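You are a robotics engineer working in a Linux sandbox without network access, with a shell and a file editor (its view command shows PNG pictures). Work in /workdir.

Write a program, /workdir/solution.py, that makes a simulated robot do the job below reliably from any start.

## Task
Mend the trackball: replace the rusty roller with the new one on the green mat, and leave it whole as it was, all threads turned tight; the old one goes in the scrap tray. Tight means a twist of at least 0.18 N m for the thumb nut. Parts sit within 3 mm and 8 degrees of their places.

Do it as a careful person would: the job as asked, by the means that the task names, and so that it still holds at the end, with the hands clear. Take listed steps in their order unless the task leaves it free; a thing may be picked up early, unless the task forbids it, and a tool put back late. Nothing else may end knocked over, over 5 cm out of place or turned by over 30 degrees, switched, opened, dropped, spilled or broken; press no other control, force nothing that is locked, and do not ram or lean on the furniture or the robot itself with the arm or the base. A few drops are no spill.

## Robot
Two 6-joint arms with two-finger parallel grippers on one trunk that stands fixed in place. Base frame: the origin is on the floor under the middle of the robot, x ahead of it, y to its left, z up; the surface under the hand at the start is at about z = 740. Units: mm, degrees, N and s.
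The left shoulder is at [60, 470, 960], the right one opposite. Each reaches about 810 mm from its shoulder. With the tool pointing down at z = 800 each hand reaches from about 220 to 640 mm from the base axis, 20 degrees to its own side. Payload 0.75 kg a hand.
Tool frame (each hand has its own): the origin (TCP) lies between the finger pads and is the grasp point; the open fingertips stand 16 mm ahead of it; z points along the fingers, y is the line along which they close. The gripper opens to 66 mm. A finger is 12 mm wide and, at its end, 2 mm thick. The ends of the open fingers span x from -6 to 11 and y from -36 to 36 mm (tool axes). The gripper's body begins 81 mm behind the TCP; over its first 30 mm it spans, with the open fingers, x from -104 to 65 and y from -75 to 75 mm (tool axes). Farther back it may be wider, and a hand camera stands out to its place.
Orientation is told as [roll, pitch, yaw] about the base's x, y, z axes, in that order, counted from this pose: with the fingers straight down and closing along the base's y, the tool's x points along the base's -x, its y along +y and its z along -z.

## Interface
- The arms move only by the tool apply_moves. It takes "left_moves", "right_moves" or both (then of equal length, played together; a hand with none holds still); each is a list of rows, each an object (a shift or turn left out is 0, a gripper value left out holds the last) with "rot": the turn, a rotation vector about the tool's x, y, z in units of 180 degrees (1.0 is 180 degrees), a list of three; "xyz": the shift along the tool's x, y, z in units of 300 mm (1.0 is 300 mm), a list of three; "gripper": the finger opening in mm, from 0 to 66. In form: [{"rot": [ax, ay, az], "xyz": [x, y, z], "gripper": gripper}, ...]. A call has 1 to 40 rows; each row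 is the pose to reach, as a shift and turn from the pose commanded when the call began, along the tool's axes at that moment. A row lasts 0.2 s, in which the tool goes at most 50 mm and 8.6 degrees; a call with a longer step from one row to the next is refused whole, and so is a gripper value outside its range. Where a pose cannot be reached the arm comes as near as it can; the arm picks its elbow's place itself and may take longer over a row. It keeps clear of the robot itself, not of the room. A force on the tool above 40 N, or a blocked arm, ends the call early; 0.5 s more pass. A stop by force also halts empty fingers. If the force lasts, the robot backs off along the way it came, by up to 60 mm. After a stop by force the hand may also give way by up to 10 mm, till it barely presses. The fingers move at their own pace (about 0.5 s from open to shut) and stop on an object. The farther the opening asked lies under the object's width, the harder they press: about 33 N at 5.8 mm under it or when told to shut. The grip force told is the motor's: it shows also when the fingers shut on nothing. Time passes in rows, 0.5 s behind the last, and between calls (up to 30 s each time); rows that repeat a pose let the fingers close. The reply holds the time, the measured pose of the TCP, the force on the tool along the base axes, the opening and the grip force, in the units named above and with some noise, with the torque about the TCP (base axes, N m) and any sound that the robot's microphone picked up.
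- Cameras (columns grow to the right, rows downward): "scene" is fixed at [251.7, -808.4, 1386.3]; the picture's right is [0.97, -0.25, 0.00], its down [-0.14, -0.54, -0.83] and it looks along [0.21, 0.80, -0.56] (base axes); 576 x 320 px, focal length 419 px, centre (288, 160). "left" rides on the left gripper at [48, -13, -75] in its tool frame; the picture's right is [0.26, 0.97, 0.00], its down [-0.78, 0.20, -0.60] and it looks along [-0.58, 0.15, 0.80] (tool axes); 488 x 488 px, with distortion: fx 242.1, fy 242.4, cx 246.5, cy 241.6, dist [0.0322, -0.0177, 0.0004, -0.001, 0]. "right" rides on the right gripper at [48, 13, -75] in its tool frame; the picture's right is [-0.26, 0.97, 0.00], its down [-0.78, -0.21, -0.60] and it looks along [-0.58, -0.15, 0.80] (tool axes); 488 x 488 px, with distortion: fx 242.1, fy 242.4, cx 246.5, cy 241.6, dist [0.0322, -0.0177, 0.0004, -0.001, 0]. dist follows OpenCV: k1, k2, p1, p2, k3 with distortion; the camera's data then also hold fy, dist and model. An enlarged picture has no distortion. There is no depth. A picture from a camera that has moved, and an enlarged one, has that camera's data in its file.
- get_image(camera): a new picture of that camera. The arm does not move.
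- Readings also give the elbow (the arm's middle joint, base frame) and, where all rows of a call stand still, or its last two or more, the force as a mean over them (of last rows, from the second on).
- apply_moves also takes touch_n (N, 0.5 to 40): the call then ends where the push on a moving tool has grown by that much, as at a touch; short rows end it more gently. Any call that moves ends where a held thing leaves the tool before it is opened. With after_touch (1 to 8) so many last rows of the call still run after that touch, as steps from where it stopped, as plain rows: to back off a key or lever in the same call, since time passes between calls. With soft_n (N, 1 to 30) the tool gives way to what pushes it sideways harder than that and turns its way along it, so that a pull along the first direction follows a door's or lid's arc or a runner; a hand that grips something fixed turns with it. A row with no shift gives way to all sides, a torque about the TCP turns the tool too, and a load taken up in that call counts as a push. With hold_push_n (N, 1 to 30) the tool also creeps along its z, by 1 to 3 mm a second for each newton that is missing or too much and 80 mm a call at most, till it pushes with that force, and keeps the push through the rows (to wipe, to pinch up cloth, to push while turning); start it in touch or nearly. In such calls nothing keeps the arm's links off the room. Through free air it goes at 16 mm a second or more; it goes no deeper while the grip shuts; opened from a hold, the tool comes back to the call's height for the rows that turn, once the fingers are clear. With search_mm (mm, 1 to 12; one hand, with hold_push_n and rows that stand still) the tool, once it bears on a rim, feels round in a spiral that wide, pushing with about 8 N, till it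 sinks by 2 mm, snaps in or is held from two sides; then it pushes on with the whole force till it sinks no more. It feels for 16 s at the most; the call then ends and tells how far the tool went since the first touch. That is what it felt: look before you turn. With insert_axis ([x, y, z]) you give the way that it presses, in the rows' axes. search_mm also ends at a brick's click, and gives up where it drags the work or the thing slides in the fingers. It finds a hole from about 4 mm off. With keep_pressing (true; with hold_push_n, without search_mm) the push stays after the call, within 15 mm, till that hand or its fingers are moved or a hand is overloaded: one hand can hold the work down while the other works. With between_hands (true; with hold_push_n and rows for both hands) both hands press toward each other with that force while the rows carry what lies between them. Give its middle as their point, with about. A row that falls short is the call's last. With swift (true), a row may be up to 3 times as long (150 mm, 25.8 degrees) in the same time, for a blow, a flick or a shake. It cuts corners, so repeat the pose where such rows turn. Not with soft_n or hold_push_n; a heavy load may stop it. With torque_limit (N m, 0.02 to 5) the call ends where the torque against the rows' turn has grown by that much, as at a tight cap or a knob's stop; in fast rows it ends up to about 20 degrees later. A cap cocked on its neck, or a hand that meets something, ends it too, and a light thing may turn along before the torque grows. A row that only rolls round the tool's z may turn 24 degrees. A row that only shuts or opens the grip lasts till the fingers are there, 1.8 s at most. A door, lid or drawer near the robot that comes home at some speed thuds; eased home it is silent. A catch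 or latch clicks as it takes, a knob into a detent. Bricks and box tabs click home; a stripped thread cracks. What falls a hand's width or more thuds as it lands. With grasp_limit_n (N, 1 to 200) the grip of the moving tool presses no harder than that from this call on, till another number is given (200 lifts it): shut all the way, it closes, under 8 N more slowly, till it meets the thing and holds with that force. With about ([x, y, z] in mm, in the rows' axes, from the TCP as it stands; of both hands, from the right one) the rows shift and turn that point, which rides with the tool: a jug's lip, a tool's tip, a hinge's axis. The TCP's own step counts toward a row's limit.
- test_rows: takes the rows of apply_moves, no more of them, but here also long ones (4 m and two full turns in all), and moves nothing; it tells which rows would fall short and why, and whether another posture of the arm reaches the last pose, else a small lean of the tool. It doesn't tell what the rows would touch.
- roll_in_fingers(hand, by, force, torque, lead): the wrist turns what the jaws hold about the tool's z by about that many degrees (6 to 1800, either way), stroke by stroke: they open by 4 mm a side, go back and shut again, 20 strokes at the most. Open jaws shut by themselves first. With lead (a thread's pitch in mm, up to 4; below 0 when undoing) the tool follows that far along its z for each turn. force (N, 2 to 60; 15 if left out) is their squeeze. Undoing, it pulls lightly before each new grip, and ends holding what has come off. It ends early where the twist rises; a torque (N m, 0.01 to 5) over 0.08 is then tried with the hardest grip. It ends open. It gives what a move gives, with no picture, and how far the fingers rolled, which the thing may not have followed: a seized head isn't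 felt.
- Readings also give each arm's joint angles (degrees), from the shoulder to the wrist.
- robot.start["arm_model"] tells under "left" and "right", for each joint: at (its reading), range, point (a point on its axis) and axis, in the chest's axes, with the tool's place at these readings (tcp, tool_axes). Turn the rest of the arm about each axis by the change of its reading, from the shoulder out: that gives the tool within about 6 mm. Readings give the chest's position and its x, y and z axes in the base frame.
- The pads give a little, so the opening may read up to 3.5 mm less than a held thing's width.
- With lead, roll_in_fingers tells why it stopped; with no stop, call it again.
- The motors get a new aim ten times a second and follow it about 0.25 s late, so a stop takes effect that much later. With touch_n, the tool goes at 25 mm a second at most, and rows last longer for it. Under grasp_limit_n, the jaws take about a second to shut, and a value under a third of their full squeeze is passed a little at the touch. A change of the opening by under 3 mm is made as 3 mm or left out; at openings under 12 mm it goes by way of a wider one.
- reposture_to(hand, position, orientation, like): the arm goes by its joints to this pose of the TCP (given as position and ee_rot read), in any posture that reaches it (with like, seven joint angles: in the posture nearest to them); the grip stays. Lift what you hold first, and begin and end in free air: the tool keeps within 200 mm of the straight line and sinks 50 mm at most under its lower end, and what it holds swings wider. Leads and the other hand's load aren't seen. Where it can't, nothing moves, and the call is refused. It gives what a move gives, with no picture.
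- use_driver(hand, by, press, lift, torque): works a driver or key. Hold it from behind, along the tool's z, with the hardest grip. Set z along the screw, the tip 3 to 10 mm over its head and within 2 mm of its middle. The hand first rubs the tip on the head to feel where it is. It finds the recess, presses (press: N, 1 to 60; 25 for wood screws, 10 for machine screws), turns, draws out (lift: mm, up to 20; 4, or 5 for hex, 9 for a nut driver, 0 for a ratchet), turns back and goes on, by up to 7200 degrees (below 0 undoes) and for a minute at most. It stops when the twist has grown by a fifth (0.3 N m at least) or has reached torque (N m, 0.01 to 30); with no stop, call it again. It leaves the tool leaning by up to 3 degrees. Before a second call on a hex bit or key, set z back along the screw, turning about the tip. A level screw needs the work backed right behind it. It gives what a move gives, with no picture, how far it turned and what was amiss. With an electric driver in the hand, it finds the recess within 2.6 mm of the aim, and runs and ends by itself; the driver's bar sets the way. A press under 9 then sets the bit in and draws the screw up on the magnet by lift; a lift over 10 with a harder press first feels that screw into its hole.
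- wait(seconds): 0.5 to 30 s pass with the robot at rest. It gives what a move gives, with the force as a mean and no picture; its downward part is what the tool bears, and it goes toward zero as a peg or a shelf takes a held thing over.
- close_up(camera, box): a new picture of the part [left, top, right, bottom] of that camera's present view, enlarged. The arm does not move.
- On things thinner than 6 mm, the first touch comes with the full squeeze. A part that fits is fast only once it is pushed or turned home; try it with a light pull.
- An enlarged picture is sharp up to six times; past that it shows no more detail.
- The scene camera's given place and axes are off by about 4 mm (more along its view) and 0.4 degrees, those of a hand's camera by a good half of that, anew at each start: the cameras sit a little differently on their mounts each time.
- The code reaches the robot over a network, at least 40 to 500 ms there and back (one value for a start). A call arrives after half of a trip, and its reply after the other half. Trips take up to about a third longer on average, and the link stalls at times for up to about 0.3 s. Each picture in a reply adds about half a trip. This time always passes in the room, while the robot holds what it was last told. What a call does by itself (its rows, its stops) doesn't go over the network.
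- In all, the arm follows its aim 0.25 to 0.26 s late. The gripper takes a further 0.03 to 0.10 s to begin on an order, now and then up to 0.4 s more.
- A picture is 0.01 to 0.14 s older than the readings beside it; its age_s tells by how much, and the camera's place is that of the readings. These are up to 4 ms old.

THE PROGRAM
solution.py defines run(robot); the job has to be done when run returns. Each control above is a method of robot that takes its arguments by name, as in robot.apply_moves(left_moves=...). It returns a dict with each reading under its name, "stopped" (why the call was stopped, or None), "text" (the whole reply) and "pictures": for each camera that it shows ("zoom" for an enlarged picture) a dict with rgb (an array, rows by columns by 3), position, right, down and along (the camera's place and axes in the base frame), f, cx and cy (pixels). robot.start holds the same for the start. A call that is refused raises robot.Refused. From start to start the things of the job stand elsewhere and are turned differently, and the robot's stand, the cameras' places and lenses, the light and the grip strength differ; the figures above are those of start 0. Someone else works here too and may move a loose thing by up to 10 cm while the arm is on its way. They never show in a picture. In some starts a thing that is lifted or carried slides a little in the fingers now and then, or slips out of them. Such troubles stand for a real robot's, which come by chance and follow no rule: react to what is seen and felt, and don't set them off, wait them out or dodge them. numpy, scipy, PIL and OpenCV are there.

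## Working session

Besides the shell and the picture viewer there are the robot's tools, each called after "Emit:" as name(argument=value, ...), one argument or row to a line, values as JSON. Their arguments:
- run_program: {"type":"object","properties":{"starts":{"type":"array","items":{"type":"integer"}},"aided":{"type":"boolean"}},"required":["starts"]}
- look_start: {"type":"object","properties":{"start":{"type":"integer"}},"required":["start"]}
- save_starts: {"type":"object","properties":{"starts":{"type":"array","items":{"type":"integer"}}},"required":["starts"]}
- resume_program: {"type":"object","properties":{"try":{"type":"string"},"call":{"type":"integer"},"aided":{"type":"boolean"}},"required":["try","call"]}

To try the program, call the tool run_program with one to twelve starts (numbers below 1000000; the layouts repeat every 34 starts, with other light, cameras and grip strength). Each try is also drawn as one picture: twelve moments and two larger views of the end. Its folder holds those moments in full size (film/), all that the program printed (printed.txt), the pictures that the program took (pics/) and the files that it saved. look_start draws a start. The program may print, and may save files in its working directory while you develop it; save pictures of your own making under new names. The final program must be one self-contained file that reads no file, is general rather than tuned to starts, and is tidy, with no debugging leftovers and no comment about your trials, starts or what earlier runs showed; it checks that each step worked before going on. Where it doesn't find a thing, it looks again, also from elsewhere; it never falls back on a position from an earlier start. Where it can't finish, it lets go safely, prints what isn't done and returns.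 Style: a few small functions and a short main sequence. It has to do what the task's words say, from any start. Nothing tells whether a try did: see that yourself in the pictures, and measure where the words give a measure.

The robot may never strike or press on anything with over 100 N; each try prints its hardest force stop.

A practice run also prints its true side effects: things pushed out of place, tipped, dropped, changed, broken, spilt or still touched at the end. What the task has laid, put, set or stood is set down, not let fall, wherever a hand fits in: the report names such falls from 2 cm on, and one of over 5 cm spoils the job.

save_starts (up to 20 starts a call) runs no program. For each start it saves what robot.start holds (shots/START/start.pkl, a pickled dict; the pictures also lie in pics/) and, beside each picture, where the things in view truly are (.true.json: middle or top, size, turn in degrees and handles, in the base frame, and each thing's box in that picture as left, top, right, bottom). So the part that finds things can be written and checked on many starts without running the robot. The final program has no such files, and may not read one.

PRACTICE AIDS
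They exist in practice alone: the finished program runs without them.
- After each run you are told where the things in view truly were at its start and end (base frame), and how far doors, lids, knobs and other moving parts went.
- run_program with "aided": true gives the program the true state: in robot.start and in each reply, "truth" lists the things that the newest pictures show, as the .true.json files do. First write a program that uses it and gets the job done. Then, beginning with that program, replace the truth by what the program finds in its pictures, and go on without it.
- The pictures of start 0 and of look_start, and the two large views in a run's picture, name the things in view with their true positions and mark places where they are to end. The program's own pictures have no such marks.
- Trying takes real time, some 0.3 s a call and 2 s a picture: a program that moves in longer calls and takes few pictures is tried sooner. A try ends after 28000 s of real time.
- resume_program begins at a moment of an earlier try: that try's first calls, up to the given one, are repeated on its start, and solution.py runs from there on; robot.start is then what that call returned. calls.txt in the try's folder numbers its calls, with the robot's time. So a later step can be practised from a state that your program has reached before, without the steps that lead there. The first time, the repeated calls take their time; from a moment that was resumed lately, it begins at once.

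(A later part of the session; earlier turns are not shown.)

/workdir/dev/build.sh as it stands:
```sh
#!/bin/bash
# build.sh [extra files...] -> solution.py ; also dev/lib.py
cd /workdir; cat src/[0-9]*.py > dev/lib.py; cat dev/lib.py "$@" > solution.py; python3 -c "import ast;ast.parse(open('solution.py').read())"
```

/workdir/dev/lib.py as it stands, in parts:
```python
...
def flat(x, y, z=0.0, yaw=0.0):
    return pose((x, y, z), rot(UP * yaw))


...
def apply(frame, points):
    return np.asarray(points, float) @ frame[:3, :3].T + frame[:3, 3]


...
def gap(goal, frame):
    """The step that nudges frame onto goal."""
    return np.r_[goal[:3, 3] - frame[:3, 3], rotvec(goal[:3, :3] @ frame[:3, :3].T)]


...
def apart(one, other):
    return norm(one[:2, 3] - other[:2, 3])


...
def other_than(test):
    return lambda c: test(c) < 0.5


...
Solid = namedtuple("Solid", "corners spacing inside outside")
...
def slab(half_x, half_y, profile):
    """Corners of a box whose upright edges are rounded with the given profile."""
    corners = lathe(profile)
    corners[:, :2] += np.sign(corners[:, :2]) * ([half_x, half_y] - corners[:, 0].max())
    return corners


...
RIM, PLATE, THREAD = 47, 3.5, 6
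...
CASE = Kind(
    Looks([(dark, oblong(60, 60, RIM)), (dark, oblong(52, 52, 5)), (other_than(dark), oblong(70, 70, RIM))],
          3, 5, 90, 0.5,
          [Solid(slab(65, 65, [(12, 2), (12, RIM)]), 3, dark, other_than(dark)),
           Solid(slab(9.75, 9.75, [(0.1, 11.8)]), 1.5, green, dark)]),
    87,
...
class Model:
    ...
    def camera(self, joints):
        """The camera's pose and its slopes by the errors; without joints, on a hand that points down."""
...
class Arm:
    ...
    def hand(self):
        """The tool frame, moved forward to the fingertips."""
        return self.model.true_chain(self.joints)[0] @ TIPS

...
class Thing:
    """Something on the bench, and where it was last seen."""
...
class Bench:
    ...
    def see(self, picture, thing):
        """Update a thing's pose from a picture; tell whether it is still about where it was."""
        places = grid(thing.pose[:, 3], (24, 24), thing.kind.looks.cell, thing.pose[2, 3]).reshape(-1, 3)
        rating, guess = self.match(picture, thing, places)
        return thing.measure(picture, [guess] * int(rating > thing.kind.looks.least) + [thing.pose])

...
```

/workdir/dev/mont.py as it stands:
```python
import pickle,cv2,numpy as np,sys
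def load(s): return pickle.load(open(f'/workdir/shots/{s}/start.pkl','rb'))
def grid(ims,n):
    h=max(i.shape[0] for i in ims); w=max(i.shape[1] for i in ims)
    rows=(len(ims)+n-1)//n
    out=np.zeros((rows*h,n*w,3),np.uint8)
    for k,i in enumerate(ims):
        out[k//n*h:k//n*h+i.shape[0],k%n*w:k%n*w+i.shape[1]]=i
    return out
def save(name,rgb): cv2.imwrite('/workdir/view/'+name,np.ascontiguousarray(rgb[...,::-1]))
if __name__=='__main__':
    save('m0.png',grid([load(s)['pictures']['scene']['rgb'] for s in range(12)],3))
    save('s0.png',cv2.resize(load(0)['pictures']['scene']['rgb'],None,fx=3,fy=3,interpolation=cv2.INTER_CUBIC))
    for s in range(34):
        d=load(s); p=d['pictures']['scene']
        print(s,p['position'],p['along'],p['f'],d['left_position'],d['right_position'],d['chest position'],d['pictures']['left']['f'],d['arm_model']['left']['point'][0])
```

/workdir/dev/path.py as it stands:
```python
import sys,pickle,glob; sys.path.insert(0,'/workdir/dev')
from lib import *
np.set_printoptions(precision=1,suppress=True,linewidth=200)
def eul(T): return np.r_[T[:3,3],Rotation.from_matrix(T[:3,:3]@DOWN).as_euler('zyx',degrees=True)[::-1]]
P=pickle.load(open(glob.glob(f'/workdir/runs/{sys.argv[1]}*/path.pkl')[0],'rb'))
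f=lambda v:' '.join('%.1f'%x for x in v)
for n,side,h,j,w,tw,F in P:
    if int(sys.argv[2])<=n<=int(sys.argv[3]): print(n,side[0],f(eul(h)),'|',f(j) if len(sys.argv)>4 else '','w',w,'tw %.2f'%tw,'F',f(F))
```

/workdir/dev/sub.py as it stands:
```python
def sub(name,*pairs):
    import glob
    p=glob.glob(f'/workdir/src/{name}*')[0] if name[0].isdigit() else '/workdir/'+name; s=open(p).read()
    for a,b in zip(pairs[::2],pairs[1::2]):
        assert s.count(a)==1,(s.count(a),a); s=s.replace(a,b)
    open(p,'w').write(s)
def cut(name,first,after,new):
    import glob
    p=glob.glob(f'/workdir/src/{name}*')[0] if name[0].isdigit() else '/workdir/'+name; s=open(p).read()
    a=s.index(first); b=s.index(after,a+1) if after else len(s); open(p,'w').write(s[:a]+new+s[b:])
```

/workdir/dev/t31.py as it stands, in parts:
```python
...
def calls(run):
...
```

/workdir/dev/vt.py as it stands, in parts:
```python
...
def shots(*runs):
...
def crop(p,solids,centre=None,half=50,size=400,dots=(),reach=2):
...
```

```bash
cd /workdir && cat > dev/t33.py <<'E'
import sys,pickle,glob; sys.path.insert(0,'/workdir/dev')
from lib import *
np.set_printoptions(precision=2,suppress=True,linewidth=200)
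D=pickle.load(open('/tmp/calls.pkl','rb'))
A=[]
for s,C in D.items():
    big=[]
    for c in C:
        if c['kind']=='settle':
            aim=c['o1'][1]+1.55*c['lever']; u=aim-c['j1'][1]; lead=aim-c['j0'][1]
            if abs(u)>.8: big.append('%d:%.1f'%(c['n'],u))
            if s not in(23,): A.append((lead,c['j1'][1]-c['j0'][1],c['lever'],c['held'] is None))
    print(s,len(big),' '.join(big[:40]))
A=np.array(A)
for lo,hi in [(-2,-.9),(-.9,-.7),(-.7,-.5),(-.5,-.35),(-.35,-.2),(-.2,-.1),(-.1,-.01),(-.01,.01),(.01,.1),(.1,.2),(.2,.35),(.35,.5),(.5,.7),(.7,2)]:
  for m,t in ((A[:,2]>1.08,'far'),(A[:,2]<=1.08,'near')):
    B=A[(A[:,0]>lo)&(A[:,0]<=hi)&m]
    if len(B): print('%5.2f %5.2f %s n=%3d'%(lo,hi,t,len(B)),np.percentile(B[:,1],[5,25,50,75,95]),end='   ')
  print()
E
python3 dev/t33.py
```

```text
0 10 144:1.1 518:0.9 752:1.4 761:0.8 778:1.6 782:1.1 785:0.9 802:0.9 812:0.9 944:1.3
1 18 273:-1.5 290:0.8 291:0.9 292:0.8 371:1.0 437:0.8 478:0.9 520:1.0 523:0.9 524:0.9 525:0.9 526:1.0 575:1.1 665:0.8 735:1.1 783:1.0 902:1.0 948:0.9
2 25 206:0.9 248:1.0 365:0.9 366:1.1 367:1.2 368:1.3 369:1.4 370:1.5 371:1.5 372:1.5 375:-0.9 376:-0.9 398:0.9 399:1.0 400:1.2 401:1.3 402:1.0 403:1.0 405:0.8 406:1.0 407:0.8 481:1.0 653:0.9 655:1.0 657:0.9
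3 6 56:0.9 99:0.9 262:-0.9 551:0.9 714:0.9 763:0.8
11 32 204:0.9 223:-0.9 224:-0.9 225:-1.0 226:-1.1 227:-1.1 228:-1.1 229:-1.1 236:-0.9 237:-1.0 238:-1.0 239:-1.1 240:-1.2 241:-1.3 242:-1.3 243:-1.4 244:-1.5 245:-1.6 246:-1.6 247:-1.6 253:-0.8 254:-0.9 255:-1.0 256:-1.1 257:-1.2 258:-1.3 259:-1.5 260:-1.5 261:-1.6 262:-1.6 263:-1.6 264:-1.6
13 25 176:-0.9 205:-0.8 206:-0.9 207:-1.0 208:-1.0 209:-1.0 210:-1.1 211:-1.1 212:-1.2 213:-1.3 214:-1.4 224:0.9 225:1.0 226:1.1 227:1.0 228:1.1 229:1.0 230:1.0 231:1.3 232:1.2 309:-0.9 310:-0.8 394:-0.9 486:-0.9 487:-0.8
23 127 228:-0.8 326:0.9 350:1.0 351:1.4 352:1.7 353:1.7 354:1.7 355:1.6 356:1.7 357:1.6 358:1.6 359:1.6 360:1.6 361:1.5 362:1.6 365:1.0 366:1.1 367:1.3 368:1.4 369:1.5 370:1.5 371:1.5 372:1.5 373:1.6 374:1.6 375:1.5 376:1.5 378:1.2 389:1.1 390:1.5 391:1.7 392:1.7 393:1.7 394:1.6 395:1.6 396:1.6 397:1.5 398:1.6 399:1.5 400:1.5
30 3 652:0.9 692:0.9 751:-0.9
-2.00 -0.90 far n= 23 [-1.45 -0.35 -0.01  0.01  0.05]   -2.00 -0.90 near n= 57 [-1.61 -0.79 -0.26 -0.03 -0.  ]   
-0.90 -0.70 far n= 27 [-0.76 -0.56 -0.24 -0.05  0.  ]   -0.90 -0.70 near n= 58 [-0.64 -0.51 -0.37 -0.24 -0.03]   
-0.70 -0.50 far n= 79 [-0.74 -0.44 -0.22 -0.07  0.05]   -0.70 -0.50 near n=211 [-0.61 -0.45 -0.34 -0.23 -0.08]   
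-0.50 -0.35 far n=105 [-0.62 -0.34 -0.19 -0.07 -0.02]   -0.50 -0.35 near n=189 [-0.62 -0.44 -0.29 -0.14 -0.01]   
-0.35 -0.20 far n=199 [-0.82 -0.42 -0.2  -0.06  0.  ]   -0.35 -0.20 near n= 89 [-0.64 -0.42 -0.25 -0.09 -0.02]   
-0.20 -0.10 far n= 82 [-0.93 -0.37 -0.12 -0.03  0.  ]   -0.20 -0.10 near n= 24 [-0.25 -0.17 -0.05 -0.02  0.  ]   
-0.10 -0.01 far n= 56 [-0.78 -0.45 -0.18 -0.05  0.01]   -0.10 -0.01 near n= 18 [-0.38 -0.09 -0.04 -0.02 -0.01]   
-0.01  0.01 far n=210 [-0.07 -0.03 -0.01  0.01  0.04]   -0.01  0.01 near n=268 [-0.04 -0.02 -0.01  0.    0.02]   
 0.01  0.10 far n= 33 [-0.03 -0.    0.05  0.19  0.56]    0.01  0.10 near n= 15 [-0.05 -0.01  0.01  0.02  0.11]   
 0.10  0.20 far n= 95 [-0.06 -0.    0.04  0.2   0.42]    0.10  0.20 near n= 56 [-0.03 -0.01  0.01  0.03  0.27]   
 0.20  0.35 far n=223 [-0.03  0.02  0.14  0.32  0.6 ]    0.20  0.35 near n=161 [-0.01  0.02  0.12  0.29  0.51]   
 0.35  0.50 far n=137 [-0.02  0.06  0.21  0.39  0.7 ]    0.35  0.50 near n=197 [-0.    0.05  0.2   0.33  0.54]   
 0.50  0.70 far n=127 [-0.02  0.07  0.22  0.39  0.73]    0.50  0.70 near n=227 [0.01 0.2  0.31 0.44 0.58]   
 0.70  2.00 far n=115 [-0.11  0.06  0.35  0.89  1.45]    0.70  2.00 near n=147 [-0.    0.34  0.48  0.79  1.56]   
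```

```bash
cd /workdir && cat > dev/t34.py <<'E'
import sys,pickle,glob; sys.path.insert(0,'/workdir/dev')
from lib import *
np.set_printoptions(precision=2,suppress=True,linewidth=200)
D=pickle.load(open('/tmp/calls.pkl','rb'))
for sg in(1,-1):
    X=[];Y=[];K=[]
    for s,C in D.items():
        if s==23: continue
        prev={}; lastd={}
        for c in C:
            d=c['j1']-c['j0']; side=c['side']
            if c['kind']=='settle' and sg*d[1]>.1 and sg*(c['peak'][1]-c['o1'][1])>.3:
                y=c['peak'][1]-c['j1'][1]; y0=y-c['lever']*(1.15*sg-1.55)
                lead=c['o1'][1]+1.55*c['lever']-c['j0'][1]
                if abs(y0)<1:
                    X.append([1,c['lever'],np.cos(np.radians(c['j1'][1]-70)),lead,(c['peak']-c['o0'])[2],abs((c['peak']-c['o0'])[2]),(c['peak']-c['j0'])[2],c['held'] is not None,np.mean(prev.get(side,[0])[-1:]),np.mean(prev.get(side,[0])[-4:]),np.mean(prev.get(side,[0])[-30:]),lastd.get(side,0)*sg]); Y.append(y0); K.append((s,side,c['j1'][1],c['n']))
                    prev.setdefault(side,[]).append(y0)
            if abs(d[1])>.1: lastd[side]=np.sign(d[1])
    X=np.array(X,float);Y=np.array(Y); w=np.linalg.lstsq(X,Y,rcond=None)[0]
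    print(sg,len(Y),'sd',Y.std(),(Y-X@w).std(),'\n w',w,'\n eff',w*X.std(0))
    R=Y-X[:,:8]@np.linalg.lstsq(X[:,:8],Y,rcond=None)[0]
    for s in(0,3,13,30):
        m=np.array([k[0]==s and k[1]=='left' for k in K]); q=np.array([k[2] for k in K])[m]; r=R[m]-R[m].mean()
        per=np.geomspace(.2,20,2000); p=[abs((r*np.exp(2j*np.pi*q/T)).mean())*2 for T in per]; print('  ',s,m.sum(),'best period %.2f amp %.2f sd %.2f'%(per[np.argmax(p)],max(p),r.std()))
E
python3 dev/t34.py
```

```text
1 1063 sd 0.2408281092992119 0.17914552174817205 
 w [ 0.36 -0.74  0.41  0.1   0.2  -0.07 -0.21  0.01  0.16 -0.01  0.24 -0.01] 
 eff [ 0.   -0.08  0.03  0.07  0.14 -0.05 -0.19  0.    0.04 -0.    0.03 -0.  ]
   0 187 best period 5.74 amp 0.07 sd 0.16
   3 165 best period 0.25 amp 0.07 sd 0.17
   13 134 best period 8.83 amp 0.09 sd 0.20
   30 166 best period 0.24 amp 0.07 sd 0.19
-1 879 sd 0.2791066213022803 0.18789491896231766 
 w [-0.18  0.92 -0.91  0.15  0.11  0.14 -0.21 -0.08  0.19  0.05  0.25  0.  ] 
 eff [-0.    0.11 -0.08  0.06  0.07  0.09 -0.17 -0.04  0.05  0.01  0.03  0.  ]
   0 133 best period 0.24 amp 0.09 sd 0.19
   3 130 best period 0.94 amp 0.07 sd 0.16
   13 128 best period 6.74 amp 0.12 sd 0.19
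   30 153 best period 0.82 amp 0.08 sd 0.18
```

```bash
cd /workdir && cat > dev/t34.py <<'E'
import sys,pickle,glob; sys.path.insert(0,'/workdir/dev')
from lib import *
from scipy.optimize import least_squares
np.set_printoptions(precision=2,suppress=True,linewidth=200)
D=pickle.load(open('/tmp/calls.pkl','rb'))
R=[]
for s,C in D.items():
    if s==23: continue
    for c in C:
        d=c['j1']-c['j0']; sg=np.sign(c['peak'][1]-c['o1'][1])
        if c['kind']=='settle' and abs(c['peak'][1]-c['o1'][1])>.3 and abs(c['o1'][1]+1.55*c['lever']-c['j1'][1])<.95:
            R.append([sg,c['lever'],(c['peak']-c['j0'])[1],d[1],(c['o0']-c['j0'])[2],(c['peak']-c['o0'])[2],(c['o0']-c['j0'])[4],(c['peak']-c['o0'])[4],(c['o0']-c['j0'])[1]+1.55*c['lever'],d[2],d[4],d[0],(c['o0']-c['j0'])[0],(c['peak']-c['o0'])[0],d[3],(c['o0']-c['j0'])[3],(c['peak']-c['o0'])[3]])
R=np.array(R); sg,L,p,d,t2,c2,t4,c4,t1=R.T[:9]
def fit(name,F,x0):
    def pred(x):
        e=sg*(p-F@x[2:]); return sg*x[0]*np.logaddexp(0,e/x[1])*x[1]
    r=least_squares(lambda x:pred(x)-d,np.r_[1,.1,x0],loss='soft_l1',f_scale=.2); e=pred(r.x)-d
    print(name,r.x,'sd %.3f far %.3f near %.3f'%(e.std(),e[L>1.08].std(),e[L<=1.08].std()))
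o=np.ones(len(R))
fit('base',np.c_[sg*L,L],[1.15,-1.55])
fit('const',np.c_[sg*L,L,sg,o],[1.15,-1.55,0,0])
fit('t2',np.c_[sg*L,L,t2],[1.15,-1.55,0])
fit('t2c2',np.c_[sg*L,L,t2,c2],[1.15,-1.55,0,0])
fit('const t2c2',np.c_[sg*L,L,sg,o,t2,c2],[1.15,-1.55,0,0,0,0])
fit('all',np.c_[sg*L,L,sg,o,t2,c2,t4,c4,t1,t2*(L-1),c2*(L-1),sg*t2,sg*c2],[1.15,-1.55]+[0]*11)
for name,dd,t,c in (('elbow',R[:,9],t2,c2),('wrist',R[:,10],t4,c4),('base',*R.T[11:14]),('fore',*R.T[14:17])):
    print(name)
    for lo in np.arange(-1.8,1.8,.3):
        m=(t+c>lo)&(t+c<=lo+.3)
        if m.sum()>15: print('  %.1f n=%d'%(lo+.15,m.sum()),np.percentile(dd[m],[10,50,90]),'down',np.median(dd[m&(sg>0)]).round(2),'up',np.median(dd[m&(sg<0)]).round(2))
E
python3 dev/t34.py 2>&1 | grep -v -i warn
```

```text
  return _methods._mean(a, axis=axis, dtype=dtype,
  ret = ret.dtype.type(ret / rcount)
base [ 1.12  0.33  1.62 -1.53] sd 0.231 far 0.264 near 0.196
const [ 1.22  0.36  1.11 -1.55  0.6   0.02] sd 0.225 far 0.259 near 0.190
t2 [ 1.01  0.24  1.45 -1.64 -0.31] sd 0.218 far 0.250 near 0.186
t2c2 [ 1.    0.24  1.45 -1.65 -0.32  0.03] sd 0.218 far 0.250 near 0.186
const t2c2 [ 1.09  0.25  0.84 -1.68  0.67  0.04 -0.32  0.02] sd 0.211 far 0.244 near 0.176
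all [ 0.99  0.19  0.88 -1.67  0.53  0.07 -0.16  0.16  0.14  0.11  0.28 -0.02 -0.36  0.05 -0.01] sd 0.198 far 0.231 near 0.164
elbow
  -1.7 n=22 [-0.82 -0.43  0.61] down -0.64 up -0.27
  -1.4 n=126 [-0.92 -0.18  0.34] down -0.18 up -0.18
  -1.1 n=238 [-0.59 -0.12  0.22] down -0.07 up -0.2
  -0.7 n=443 [-0.44 -0.06  0.21] down -0.05 up -0.07
  -0.4 n=706 [-0.27 -0.01  0.2 ] down 0.01 up -0.03
  -0.1 n=589 [-0.12  0.04  0.45] down 0.07 up 0.01
  0.2 n=303 [-0.09  0.12  0.54] down 0.16 up 0.02
  0.5 n=142 [0.   0.34 0.86] down 0.33 up 0.42
  0.8 n=75 [0.1  0.51 1.12] down 0.55 up 0.41
  1.1 n=44 [0.05 0.76 1.39] down 0.78 up 0.43
wrist
  -1.4 n=29 [-1.22 -0.81 -0.55] down -0.81 up nan
  -1.1 n=104 [-1.09 -0.72 -0.38] down -0.72 up -1.07
  -0.7 n=229 [-0.78 -0.5  -0.08] down -0.5 up -0.5
  -0.4 n=437 [-0.66 -0.34 -0.02] down -0.35 up -0.26
  -0.1 n=525 [-0.47 -0.1   0.21] down -0.14 up 0.02
  0.2 n=513 [-0.24  0.09  0.46] down -0.01 up 0.18
  0.5 n=461 [0.02 0.32 0.62] down 0.22 up 0.33
  0.8 n=211 [0.19 0.5  0.72] down 0.39 up 0.5
  1.1 n=54 [0.28 0.59 0.96] down 0.49 up 0.59
base
  -0.4 n=46 [-0.32 -0.07 -0.  ] down -0.07 up -0.06
  -0.1 n=1166 [-0.07 -0.01  0.02] down -0.01 up -0.01
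  0.2 n=1478 [-0.02  0.01  0.07] down 0.01 up 0.01
  0.5 n=49 [0.01 0.13 0.29] down 0.13 up 0.13
fore
  -0.4 n=61 [-0.53 -0.31 -0.08] down -0.32 up -0.25
  -0.1 n=1003 [-0.26 -0.09  0.02] down -0.09 up -0.09
  0.2 n=1458 [-0.08  0.03  0.18] down 0.03 up 0.02
  0.5 n=191 [-0.    0.16  0.4 ] down 0.16 up 0.16
```

```bash
cd /workdir && cat > dev/t35.py <<'E'
import sys,pickle,glob; sys.path.insert(0,'/workdir/dev')
from lib import *
np.set_printoptions(precision=2,suppress=True,linewidth=200)
D=pickle.load(open('/tmp/calls.pkl','rb'))
for s,ns in ((0,(143,144,751,752,777,778,781,782)),(1,(272,273,574,575,734,735)),(11,(155,156,160,161,172,173,181,182,183))):
    for c in D[s]:
        if c['n'] in ns: I=[1,2,4]; print(s,c['n'],c['kind'],'L%.2f'%c['lever'],'j0',c['j0'][I],'o0-j0',(c['o0']-c['j0'])[I],'peak-j0',(c['peak']-c['j0'])[I],'moved',(c['j1']-c['j0'])[I],'F',c['F'])
E
python3 dev/t35.py
```

```text
0 143 settle L1.15 j0 [59.17 39.38 72.99] o0-j0 [-1.84  0.19 -0.58] peak-j0 [-0.44  0.38 -0.52] moved [ 0.01  0.86 -0.35] F [18.1, -16.9, 2.9]
0 144 settle L1.14 j0 [59.19 40.24 72.63] o0-j0 [-1.77 -0.47 -0.16] peak-j0 [-3.27 -0.64 -0.09] moved [-1.24  0.87 -0.42] F [-5.2, 4.5, -1.0]
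0 752 settle L1.15 j0 [57.06 39.15 75.46] o0-j0 [-1.52 -1.19  0.26] peak-j0 [ 1.31 -2.9   1.45] moved [ 0.81 -1.25  0.95] F [-17.9, 16.1, -2.0]
0 778 settle L1.15 j0 [54.79 39.62 76.62] o0-j0 [-1.38 -2.06  0.99] peak-j0 [ 3.71 -7.32  4.68] moved [ 2.98 -5.52  4.07] F [-14.8, 13.8, -1.6]
0 782 settle L1.14 j0 [57.83 35.4  78.87] o0-j0 [-1.51 -0.23 -0.26] peak-j0 [ 0.26  1.83 -3.04] moved [ 0.04  3.6  -3.77] F [-5.1, 4.9, -1.0]
1 272 settle L1.16 j0 [59.12 34.57 84.96] o0-j0 [-1.06 -0.42 -0.26] peak-j0 [ 0.47  1.78 -2.95] moved [ 1.88  0.25 -2.06] F [12.1, -17.8, 1.4]
1 273 settle L1.16 j0 [61.01 34.82 82.9 ] o0-j0 [-2.34  1.53 -0.89] peak-j0 [-0.27  1.47 -1.16] moved [ 1.7  -1.33  0.48] F [13.3, -21.2, 2.4]
1 575 settle L1.10 j0 [52.87 53.41 71.2 ] o0-j0 [-0.99 -0.91  0.27] peak-j0 [ 1.03  0.46 -2.5 ] moved [ 0.79  1.32 -2.57] F [-11.3, -15.6, 0.9]
1 735 settle L0.95 j0 [38.27 84.04 58.99] o0-j0 [-0.52 -0.82  0.23] peak-j0 [ 2.22 -0.59 -2.01] moved [ 1.83  0.17 -1.99] F [-4.6, 11.3, 1.5]
11 155 settle L1.15 j0 [60.34 36.41 81.49] o0-j0 [-1.76  0.07 -0.21] peak-j0 [-0.27  0.33 -0.25] moved [-0.02 -0.04  0.27] F [-18.0, -17.5, -1.0]
11 156 settle L1.15 j0 [60.32 36.37 81.76] o0-j0 [-1.57  0.36 -0.52] peak-j0 [-0.05  0.58 -0.7 ] moved [ 0.52  0.69 -0.69] F [10.5, 11.0, 0.8]
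11 160 settle L1.15 j0 [60.53 37.16 81.07] o0-j0 [-1.98 -0.7   0.35] peak-j0 [-3.26 -0.87  0.52] moved [-0.03 -0.03  0.08] F [19.1, 18.3, -2.1]
11 161 settle L1.15 j0 [60.5  37.13 81.15] o0-j0 [-1.9  -0.84  0.44] peak-j0 [-3.32 -0.99  0.55] moved [-0.11 -1.07  0.83] F [-15.4, -14.6, -3.3]
11 172 settle L1.15 j0 [60.09 36.36 81.87] o0-j0 [-1.68  0.11 -0.27] peak-j0 [-0.26  0.31 -0.37] moved [0.02 0.01 0.02] F [-18.2, -15.9, -1.3]
11 173 settle L1.15 j0 [60.11 36.38 81.89] o0-j0 [-1.61  0.3  -0.39] peak-j0 [-0.13  0.47 -0.49] moved [ 0.38  0.48 -0.32] F [-6.4, -6.6, -1.1]
11 181 settle L1.15 j0 [59.78 36.59 81.86] o0-j0 [-1.5  -0.3   0.09] peak-j0 [-0.21 -0.1  -0.06] moved [0.03 0.16 0.1 ] F [-5.7, -5.1, 0.3]
11 182 settle L1.15 j0 [59.8  36.75 81.96] o0-j0 [-1.57 -0.26 -0.16] peak-j0 [-0.05 -0.17 -0.42] moved [ 0.25  0.83 -0.82] F [17.6, 15.0, -0.6]
11 183 settle L1.15 j0 [60.05 37.58 81.14] o0-j0 [-1.62 -1.    0.39] peak-j0 [-3.28 -1.28  0.53] moved [-0.61  0.02  0.15] F [-11.6, -11.1, -2.7]
```

```bash
cd /workdir && grep -v jump runs/023_start1/notes.txt | awk '/^bring [0-9]* new/{f=1} /^bring [0-9]* ball/{f=0} f' | grep -v -E "^(surround|free_hand|bring|set_down|take)" | cut -c1-135; echo; for s in 0 3 13 30; do grep -v jump runs/023_start$s/notes.txt | awk '/^bring [0-9]* rusty/{f=1} /^bring [0-9]* ball/{f=0} f' | grep -E "hold|width|TROUBLE" | cut -c1-135; echo; done
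```

```text
  see 400 case [31.4 -1.4 -0.2  1.2] true [31.  -1.  30.5] -89.0 0
  see 402 new roller [ -76.7 -113.     0.    70. ] true [ -77.  -113.     7.5] 69.0 10
  -> right cost 2.2 save 0.3 [-0.1  0.   4.1 -0.   3.   0. ]
  see 405 new roller [ -77.1 -112.8    0.    68. ] true [ -77.  -113.     7.5] 69.0 10
  settle 406 +8 () True [-0.2 -0.4 -0.1  0.1  0.  -0.3]
  width 10.8 grasp [-0.1 -0.   4.4  0.   2.9 -0.3]
  hold 425 True [-1.1 -0.   4.4  0.   2.9 -0.3] at [17.  19.8 75. ] true [16.  19.  82.5] 31.0 10
  see 425 case [31.1 -1.4 -0.1  1.3] true [31.  -1.  30.5] -89.0 0
  hold 427 True [-0.8 -0.   4.4  0.   2.9 -0.3] at [15.3 17.9 31.8] true [15.  18.  38.5] 31.0 10
  see 427 case [34.  -1.5 -0.1  1.2] true [31.  -1.  30.5] -89.0 0
  settle 432 +14 (1.0,) False [ 3.8 -0.6  3.   0.8 -0.4 -0.1]
TROUBLE 446 the new roller does not go down into its place
  settle 446 +8 (2, 4) True [ 0.6  0.2  1.   0.7 -0.7 -0. ]
  -> right cost 0.2 save 0.0 [-0.8 -0.   4.4  0.   2.9 -0.3]
  hold 458 True [-3.5 -0.   4.4  0.   2.9 -0.3] at [-85.5   2.4  12.2] true [-87.   -1.   21.5] 60.0 12
  see 473 case [31.1 -1.9 -0.1  1.3] true [31.  -2.  30.5] -89.0 0
  see 475 new roller [-88.1  -1.2   0.   60.1] true [-88.   -2.    7.5] 60.0 11
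  -> right cost 2.2 save 0.3 [-0.1  0.   4.1 -0.   3.   0. ]
  see 477 new roller [-88.3  -2.1   0.   60.1] true [-88.   -2.    7.5] 60.0 11
  width 10.8 grasp [0.  0.6 3.9 0.1 3.  0. ]
  hold 496 True [-1.   0.6  3.9  0.1  3.   0. ] at [17.4 18.4 72.3] true [16.  19.  79.5] 31.0 11
  see 496 case [31.2 -1.8 -0.3  1.3] true [31.  -2.  30.5] -89.0 0
  hold 498 True [-1.   0.6  3.9  0.1  3.   0. ] at [18.2 18.4 33.3] true [17.  19.  40.5] 31.0 11
  see 498 case [34.1 -1.9 -0.3  1.3] true [31.  -2.  30.5] -89.0 0
  settle 498 +14 (0.4, 1.5) False [-1.3 -0.8 -1.6  0.1 -0.2  0. ]
  settle 512 +14 (1.0,) False [ 0.6  0.7  2.2  0.7 -0.5 -0. ]
  see 533 case [30.9 -1.8  0.1  1.4] true [31.  -2.  30.5] -89.0 0
  see 533 new roller [19.8 21.6 15.8 31.4] true [20.  21.  26.5] 31.0 16
TROUBLE 533 the new roller is not in its place
  see 541 case [31.2 -1.6 -0.1  1.3] true [31.  -2.  30.5] -89.0 0
  see 543 new roller [20.1 21.5 15.8 31.4] true [20.  21.  26.5] 31.0 16
  -> right cost 1.5 save 0.8 [0.  0.2 3.  4.  0.  0. ]
  see 546 new roller [10.3 22.1 15.8 47.4] true [20.  21.  26.5] 31.0 16
TROUBLE 546 the new roller is not where it was
  see 556 case [31.1 -1.7 -0.   1.3] true [31.  -2.  30.5] -89.0 0
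  see 558 new roller [20.3 21.  15.8 29.4] true [20.  21.  26.5] 31.0 16
  -> right cost 1.5 save 0.9 [0.  0.2 3.  4.  0.  0. ]
  see 561 new roller NOT FOUND true [20.  21.  26.5] 31.0 16
TROUBLE 561 the new roller is not where it was
  see 569 case [31.  -1.8  0.1  1.3] true [31.  -2.  30.5] -89.0 0
  see 571 new roller [21.2 19.6 15.8 37.4] true [20.  21.  26.5] 31.0 16
  -> right cost 1.5 save 1.0 [0.  0.2 3.  4.  0.  0. ]
  see 574 new roller [21.  19.4 15.8 33.4] true [20.  21.  26.5] 31.0 16
  settle 577 +10 () True [ 0.4 -0.5 -0.3 -0.  -0.2 -0.2]
  width 10.8 grasp [-0.8  3.1  3.4  4.3 -0.1 -0.1]
  hold 596 True [-2.6  3.1  3.4  4.3 -0.1 -0.1] at [17.9 17.9 70.8] true [14.  19.  81.5] 30.0 16
  see 596 case [31.1 -2.  -0.1  1.3] true [31.  -2.  30.5] -89.0 0
  hold 598 True [-3.8  3.1  3.4  4.3 -0.1 -0.1] at [18.4 17.2 36.6] true [14.  17.  47.5] 30.0 17
  see 598 case [31.  -2.2 -0.2  1.3] true [31.  -2.  30.5] -89.0 0
  settle 598 +14 (0.4, 1.5) False [ 0.8  0.9  0.8  0.4 -0.3  0.2]
  settle 612 +14 (1.0,) False [ 2.  -1.5  0.8  0.5 -0.1 -0.1]
  see 635 case [26.2 -4.1  0.   3.3] true [26.  -4.  30.5] -87.0 0
  see 635 new roller [12.3 18.4 15.7 35.3] true [12.  18.  22.5] 33.0 11

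  width 10.8 grasp [ 0.2 -0.1  4.3  0.2 -8.9 -0. ]
  hold 383 True [-0.  -0.1  4.3  0.2 -8.9 -0. ] at [ -24.  -140.1    7.6] true [ -24.  -140.    14.5] 120.0 11
  width 10.8 grasp [   0.    -0.3    4.1    0.1    0.1 -179.9]
  hold 417 True [   0.5   -0.3    4.1    0.1    0.1 -179.9] at [ -23.4 -242.8   32.6] true [ -24.  -243.    39.5] 48.0 11
  hold 419 True [   0.5   -0.3    4.1    0.1    0.1 -179.9] at [ -26.3 -245.7   19. ] true [ -27.  -246.    25.5] 54.0 11
  width 10.8 grasp [  0.6   1.1   7.4   4.4 -18.3   0.2]
  hold 456 True [ -1.    1.1   7.4   4.4 -18.3   0.2] at [18.7 21.6 72.1] true [16.  21.  79.5] -148.0 61
  hold 458 True [ -1.    1.1   7.4   4.4 -18.3   0.2] at [18.  21.6 33.8] true [15.  21.  41.5] -148.0 61

  width 10.7 grasp [   0.    -1.9    4.5  -12.1  -12.  -179.5]
  hold 380 True [  -0.5   -1.9    4.5  -12.1  -12.  -179.5] at [ -89.2 -232.6   10.6] true [ -89.  -234.    16.5] -179.0 6
  width 10.7 grasp [ -0.2   0.2   3.7   0.2 -14.7  -0.3]
  hold 415 True [  0.6   0.2   3.7   0.2 -14.7  -0.3] at [  66.6 -165.8   32.2] true [  66.  -166.    38.5] -124.0 12
  hold 418 True [  0.5   0.2   3.7   0.2 -14.7  -0.3] at [  69.4 -160.2   11.3] true [  69.  -161.    18.5] -112.0 12
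  width 10.4 grasp [-0.4  0.1  3.6 -0.   3.   0. ]
  hold 455 True [-0.5  0.1  3.6 -0.   3.   0. ] at [14.8 20.4 73.8] true [15.  21.  80.5] -149.0 58
  hold 457 True [-0.5  0.1  3.6 -0.   3.   0. ] at [16.4 20.9 34.5] true [16.  21.  41.5] -149.0 58

  width 10.7 grasp [  0.1  -0.6   4.2  -4.3   2.8 179.9]
  hold 358 True [ -0.5  -0.6   4.2  -4.3   2.8 179.9] at [ -90.7 -229.5    9.9] true [ -90.  -229.    16.5] -105.0 7
  width 10.3 grasp [-1.1 -0.2  5.2 -8.  24.1  0.1]
  hold 396 True [-0.6 -0.2  5.2 -8.  24.1  0.1] at [  84.7 -176.3   29.8] true [  85.  -176.    36.5] -76.0 9
  hold 400 True [-0.5 -0.2  5.2 -8.  24.1  0.1] at [  87.2 -170.6   11.1] true [  87.  -171.    17.5] -88.0 10
  width 10.7 grasp [-0.4  0.1  4.5 -0.1  2.8 -0.2]
  hold 445 True [ 0.   0.1  4.5 -0.1  2.8 -0.2] at [ 7.4  7.  69.8] true [ 7.   7.  76.5] 21.0 10
  hold 447 True [-0.5  0.1  4.5 -0.1  2.8 -0.2] at [10.4  5.7 34.2] true [10.   6.  40.5] 21.0 9

  width 10.7 grasp [  0.6   0.3   2.2  -0.   -2.9 179.9]
  hold 339 True [  1.1   0.3   2.2  -0.   -2.9 179.9] at [-135.8    3.5   34.7] true [-136.     4.    42.5] -64.0 6
  hold 341 True [  1.3   0.3   2.2  -0.   -2.9 179.9] at [-138.3    5.5   16.7] true [-139.     6.    24.5] -60.0 6
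  width 10.7 grasp [ 0.1 -0.4  4.4 -8.1  2.8 -0. ]
  hold 376 True [-0.2 -0.4  4.4 -8.1  2.8 -0. ] at [16.8 23.5 72.4] true [17.  24.  79.5] 31.0 12
  hold 378 True [ 0.6 -0.4  4.4 -8.1  2.8 -0. ] at [19.1 22.7 33.9] true [19.  22.  40.5] 31.0 12
TROUBLE 402 the new roller is not in its place
```

```bash
cd /workdir/dev && cat > t36.py <<'E'
from vt import *
ims=[]
for run,n,at in (('023_start1',425,flat(31.1,-1.4,0,1.3)),('023_start1',427,flat(31.1,-1.4,0,1.3)),('023_start2',385,flat(30.5,-.5,0,0))):
    p=shots(run)[n]; S=[s._replace(corners=apply(at,s.corners)) for s in CASE.looks.solids]
    ims.append(crop(p,S,(244,244),244,530,reach=14))
save('a.png',tile(ims,3))
E
python3 t36.py;  grep -v jump ../runs/023_start30/notes.txt | awk '$2>=374 && $2<=420' | cut -c1-135
```

```text
  hold 376 True [-0.2 -0.4  4.4 -8.1  2.8 -0. ] at [16.8 23.5 72.4] true [17.  24.  79.5] 31.0 12
  see 376 case [31.  -1.2 -0.3  0.9] true [31.  -1.  30.5] -89.0 0
  hold 378 True [ 0.6 -0.4  4.4 -8.1  2.8 -0. ] at [19.1 22.7 33.9] true [19.  22.  40.5] 31.0 12
  see 378 case [30.7 -1.  -0.2  1. ] true [31.  -1.  30.5] -89.0 0
  settle 378 +13 (0.4, 1.5) True [-0.1 -0.4  0.1 -0.  -0.   0. ]
  see 402 case [28.6 -3.7 -2.3  0.9] true [31.  -1.  30.5] -89.0 0
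  see 402 new roller [  17.1   20.3   13.4 -153.1] true [18.  21.  22.5] 31.0 11
TROUBLE 402 the new roller is not in its place
free_hand 402 l
bring 410 new roller l
  see 412 case [30.9 -1.1 -0.2  0.9] true [31.  -1.  30.5] -89.0 0
  see 414 new roller [  18.1   21.6   13.4 -147.1] true [18.  21.  22.5] 31.0 11
bring 414 ball l
  see 416 case [31.  -1.  -0.1  0.8] true [31.  -1.  30.5] -89.0 0
  see 418 ball [ 85.2 140.1   4.7  14.9] true [ 85.  140.   29.5] -74.0 4
surround 418 ball l
```

View /workdir/view/a.png

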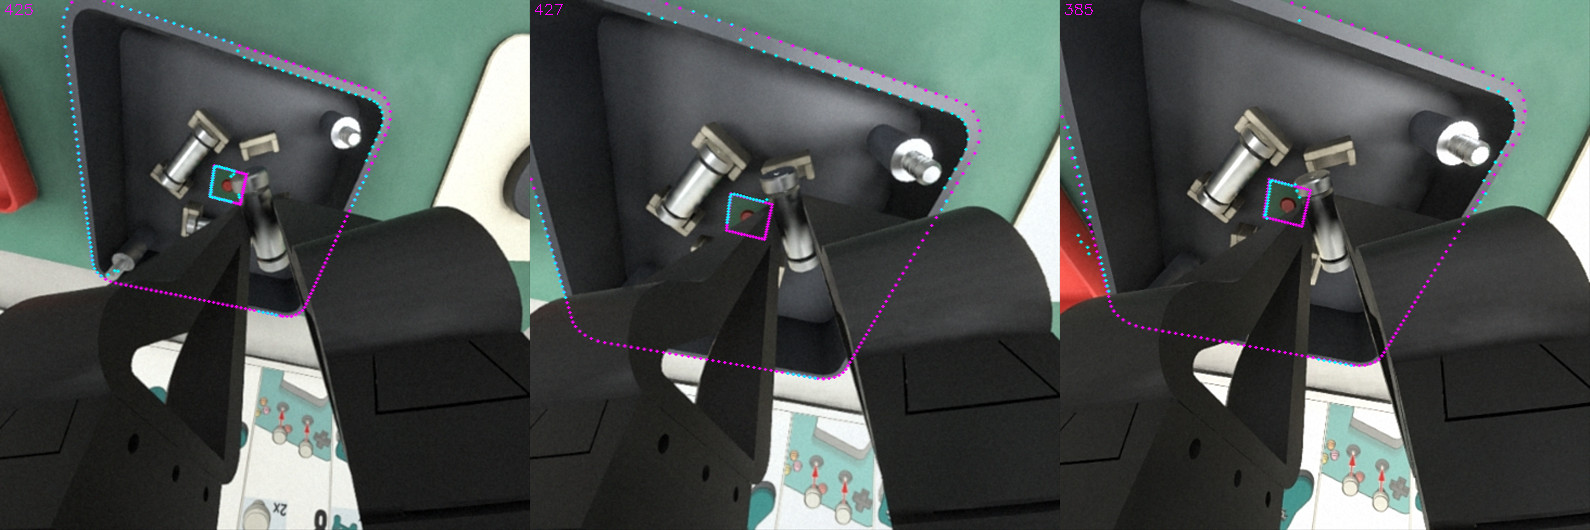

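```bash
cd /workdir/dev && cat >> vt.py <<'E'
def truths(run):
    """shots with p.true: name -> list of (centre in mat frame, yaw, tilt)"""
    S=shots(run); o=None
    for p in S.values():
        for n,c,*_ in p.more[1] or []:
            if n=='green mat': o=np.r_[c[:2],746.5]
    for p in S.values():
        p.true={}
        for n,c,y,t in p.more[1] or []: p.true.setdefault(n,[]).append((np.array(c)-o,y,t))
    return S
class B(Bench):
    def __init__(s): s.things=[]; s.held=None
E
cat > t37.py <<'E'
from vt import *
rng=np.random.default_rng(0)
PCB=CASE.looks.solids[1]
V={'old':CASE.looks.solids,
 'new':[Solid(slab(65, 65, [(12, 2), (12, RIM)]), 3, other_than(green), green),PCB],
 'both':[Solid(slab(65, 65, [(12, 2), (12, RIM)]), 3, other_than(green), green),Solid(slab(62,62,[(9,RIM)]),4,dark,other_than(green)),PCB]}
R={k:[] for k in V}; K=[]
for s in (0,1,2,3,13,23,30):
    for n,p in truths(f'023_start{s}/').items():
        T=p.true
        if 'trackball case' not in T or ('trackball cover' in T and T['trackball cover'][0][0][2]>20): continue
        c,y,_=T['trackball case'][0]; at=flat(*c[:2],0,y+90)
        if apart(at,p.hand)>45: continue
        g=at@flat(*rng.normal(0,1.5,2),0,rng.normal(0,1)); K.append((s,n,p.hand[2,3]))
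        for k,sol in V.items():
            t=Thing('c',CASE._replace(looks=CASE.looks._replace(solids=sol)),g); ok=B().see(p,t); R[k].append(np.r_[ok,gap(t.pose,at)[[0,1,2,5]]])
for k in V:
    r=np.array(R[k]); e=norm(r[:,1:3],axis=1); print(k,len(r),'fail',(r[:,0]==0).sum(),'mean',r[:,1:].mean(0),'sd',r[:,1:].std(0),[(K[i][:2],r[i].round(1).tolist()) for i in np.flatnonzero((e>1.5)|(r[:,0]==0))])
E
python3 t37.py
```

```text
Traceback (most recent call last):
  File "/workdir/dev/t37.py", line 9, in <module>
    for n,p in truths(f'023_start{s}/').items():
               ~~~~~~^^^^^^^^^^^^^^^^^^
  File "/workdir/dev/vt.py", line 50, in truths
    S=shots(run); o=None
  File "/workdir/dev/vt.py", line 8, in shots
    f=glob.glob(f'/workdir/runs/{r}*/shots.pkl')[0]
      ~~~~~~~~~~~~~~~~~~~~~~~~~~~~~~~~~~~~~~~~~~^^^
IndexError: list index out of range
```

```bash
cd /workdir/dev && sed -i "s#f=glob.glob(f'/workdir/runs/{r}\*/shots.pkl')\[0\]#f=min(glob.glob(f'/workdir/runs/{r}*/shots.pkl'),key=len)#" vt.py && sed -i "s#glob.glob(f'/workdir/runs/{sys.argv\[1\]}\*/path.pkl')\[0\]#min(glob.glob(f'/workdir/runs/{sys.argv[1]}*/path.pkl'),key=len)#" path.py && sed -i "s#start{s}/'#start{s}'#" t37.py && python3 t37.py
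```

```text
old 121 fail 0 mean [ 0.06  0.22 -0.    0.03] sd [0.82 0.83 0.29 0.44] [((0, 370), [1.0, -3.1, 0.2, 0.2, 0.4]), ((1, 318), [1.0, 0.8, -3.1, -0.2, 0.1]), ((1, 427), [1.0, 3.0, -0.5, -0.1, 0.2]), ((1, 498), [1.0, 3.1, 0.1, -0.2, 0.3]), ((2, 247), [1.0, -0.5, 2.0, 0.1, -0.0]), ((2, 249), [1.0, -0.0, 1.7, 0.6, -0.1]), ((2, 286), [1.0, -0.3, 2.0, -0.1, 0.0]), ((2, 291), [1.0, -0.4, 1.8, 0.1, 0.0]), ((2, 294), [1.0, -0.6, 1.7, -0.1, 0.0]), ((2, 329), [1.0, -0.2, 1.7, -0.0, -0.3]), ((2, 351), [1.0, -0.3, 2.2, -0.1, 0.0]), ((2, 385), [1.0, 3.8, 1.3, 0.1, -0.1]), ((2, 414), [1.0, 0.4, 2.0, -0.2, -0.0]), ((2, 423), [1.0, 0.4, 1.8, -0.1, 0.0]), ((2, 425), [1.0, 0.4, 1.8, 0.1, 0.0]), ((2, 428), [1.0, 0.3, 1.8, 0.0, -0.0]), ((2, 445), [1.0, -0.1, 1.7, 0.1, 0.0]), ((2, 447), [1.0, 3.4, 1.8, 0.1, -0.0]), ((2, 472), [1.0, 0.4, 1.9, 0.0, -0.1]), ((2, 475), [1.0, 0.5, 1.9, -0.1, 0.0]), ((2, 506), [1.0, 0.5, 1.6, 0.0, 0.0]), ((30, 402), [1.0, -2.5, -2.7, -2.3, -0.1])]
new 121 fail 3 mean [ 0.01  0.28 -0.04  0.05] sd [0.6  0.74 0.17 0.29] [((0, 519), [0.0, 0.8, 0.3, 0.0, 0.4]), ((2, 247), [1.0, -0.5, 2.0, 0.1, -0.0]), ((2, 249), [1.0, -0.3, 1.8, -0.1, -0.0]), ((2, 286), [1.0, -0.3, 2.0, -0.1, 0.0]), ((2, 291), [1.0, -0.3, 1.8, 0.1, 0.0]), ((2, 294), [1.0, -0.6, 1.7, -0.1, 0.0]), ((2, 329), [1.0, -0.3, 1.7, -0.0, 0.0]), ((2, 351), [1.0, -0.3, 2.2, -0.1, 0.0]), ((2, 414), [1.0, 0.5, 1.9, -0.2, -0.0]), ((2, 423), [1.0, 0.4, 1.8, -0.1, 0.0]), ((2, 425), [1.0, 0.4, 1.8, 0.1, 0.0]), ((2, 428), [1.0, 0.4, 1.8, -0.0, -0.1]), ((2, 445), [1.0, -0.0, 1.7, 0.1, -0.0]), ((2, 447), [1.0, 0.3, 1.9, 0.1, -0.1]), ((2, 472), [1.0, 0.4, 1.9, 0.0, -0.1]), ((2, 475), [1.0, 0.5, 1.9, -0.1, 0.0]), ((2, 506), [1.0, 0.4, 1.6, -0.0, -0.0]), ((2, 541), [0.0, -0.7, 2.1, 0.0, 0.4]), ((13, 494), [0.0, 4.3,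 0.9, 0.0, -0.8])]
both 121 fail 0 mean [-0.01  0.27 -0.01  0.08] sd [0.44 0.73 0.18 0.26] [((2, 247), [1.0, -0.5, 2.0, 0.2, -0.0]), ((2, 249), [1.0, -0.2, 1.8, -0.1, 0.0]), ((2, 286), [1.0, -0.3, 2.0, -0.1, 0.0]), ((2, 291), [1.0, -0.4, 1.8, 0.1, 0.0]), ((2, 294), [1.0, -0.6, 1.8, -0.1, 0.0]), ((2, 329), [1.0, -0.3, 1.7, -0.0, 0.0]), ((2, 351), [1.0, -0.3, 2.2, -0.1, -0.0]), ((2, 385), [1.0, 0.8, 1.3, 0.1, -0.1]), ((2, 414), [1.0, 0.5, 2.0, -0.2, -0.0]), ((2, 423), [1.0, 0.4, 1.8, -0.0, 0.0]), ((2, 425), [1.0, 0.4, 1.8, 0.1, 0.0]), ((2, 428), [1.0, 0.4, 1.8, -0.0, -0.1]), ((2, 445), [1.0, -0.1, 1.7, 0.1, -0.0]), ((2, 447), [1.0, 0.4, 1.9, 0.1, -0.1]), ((2, 472), [1.0, 0.4, 1.9, 0.0, -0.0]), ((2, 475), [1.0, 0.5, 1.9, -0.1, 0.0]), ((2, 506), [1.0, 0.4, 1.6, 0.0, -0.0])]
```

```bash
cd /workdir && PYTHONPATH=dev python3 - <<'E'
from sub import *
sub('25','''          [Solid(slab(65, 65, [(12, 2), (12, RIM)]), 3, dark, other_than(dark)),
''','''          [Solid(slab(65, 65, [(12, 2), (12, RIM)]), 3, other_than(green), green),
           Solid(slab(62, 62, [(9, RIM)]), 4, dark, other_than(green)),
''')
E
dev/build.sh dev/devtools.py; cd dev; for s in 0 2 3 13; do grep -E "see [0-9]+ new" ../runs/023_start$s/notes.txt | tail -n +3| cut -c1-100; done; cat > t38.py <<'E'
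from vt import *
ims=[]
for s,ns in ((1,(533,543,546,561,635)),(30,(402,414))):
    S=truths(f'023_start{s}')
    for n in ns:
        p=S[n]; c=p.true['roller'][0][0]; ims.append(crop(p,[],c,9000/norm(c-p.camera[:3,3]),400))
save('a.png',tile(ims,4))
E
python3 t38.py
```

```text
  see 439 new roller [166.7  -5.4  -6.5 -70. ] true [167.   -5.    0.5] 110.0 61
  see 486 new roller [19.2 18.8 15.8 31.2] true [18.  19.  22.5] -149.0 74
  see 334 new roller [ -90.4 -195.7    0.   -90. ] true [ -90.  -196.     7.5] 89.0 10
  see 353 new roller [ -90.2 -196.     0.   -90. ] true [ -90.  -197.     7.5] 89.0 8
  see 356 new roller [ -89.8 -195.6    0.   -90. ] true [ -90.  -197.     7.5] 89.0 8
  see 414 new roller [  23.    22.2   15.5 -140. ] true [22.  24.  23.5] 43.0 63
  see 425 new roller [  21.4   24.5   15.5 -138. ] true [22.  24.  23.5] 43.0 63
  see 428 new roller [  21.5   23.7   15.5 -138. ] true [22.  24.  23.5] 43.0 63
  see 472 new roller [  22.5   21.8   15.7 -152.1] true [23.  22.  23.5] 28.0 63
  see 439 new roller [-152.1  -55.3   -6.5   58. ] true [-151.   -55.    -0.5] -122.0 56
  see 480 new roller [17.5 19.3 15.6 34.6] true [17.  20.  22.5] -149.0 56
  see 427 new roller [-81.8  92.2   0.   -4. ] true [-82.   92.    7.5] -2.0 10
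  see 462 new roller [ 9.9  3.8 15.6 16.8] true [ 9.   4.  22.5] 21.0 11
```

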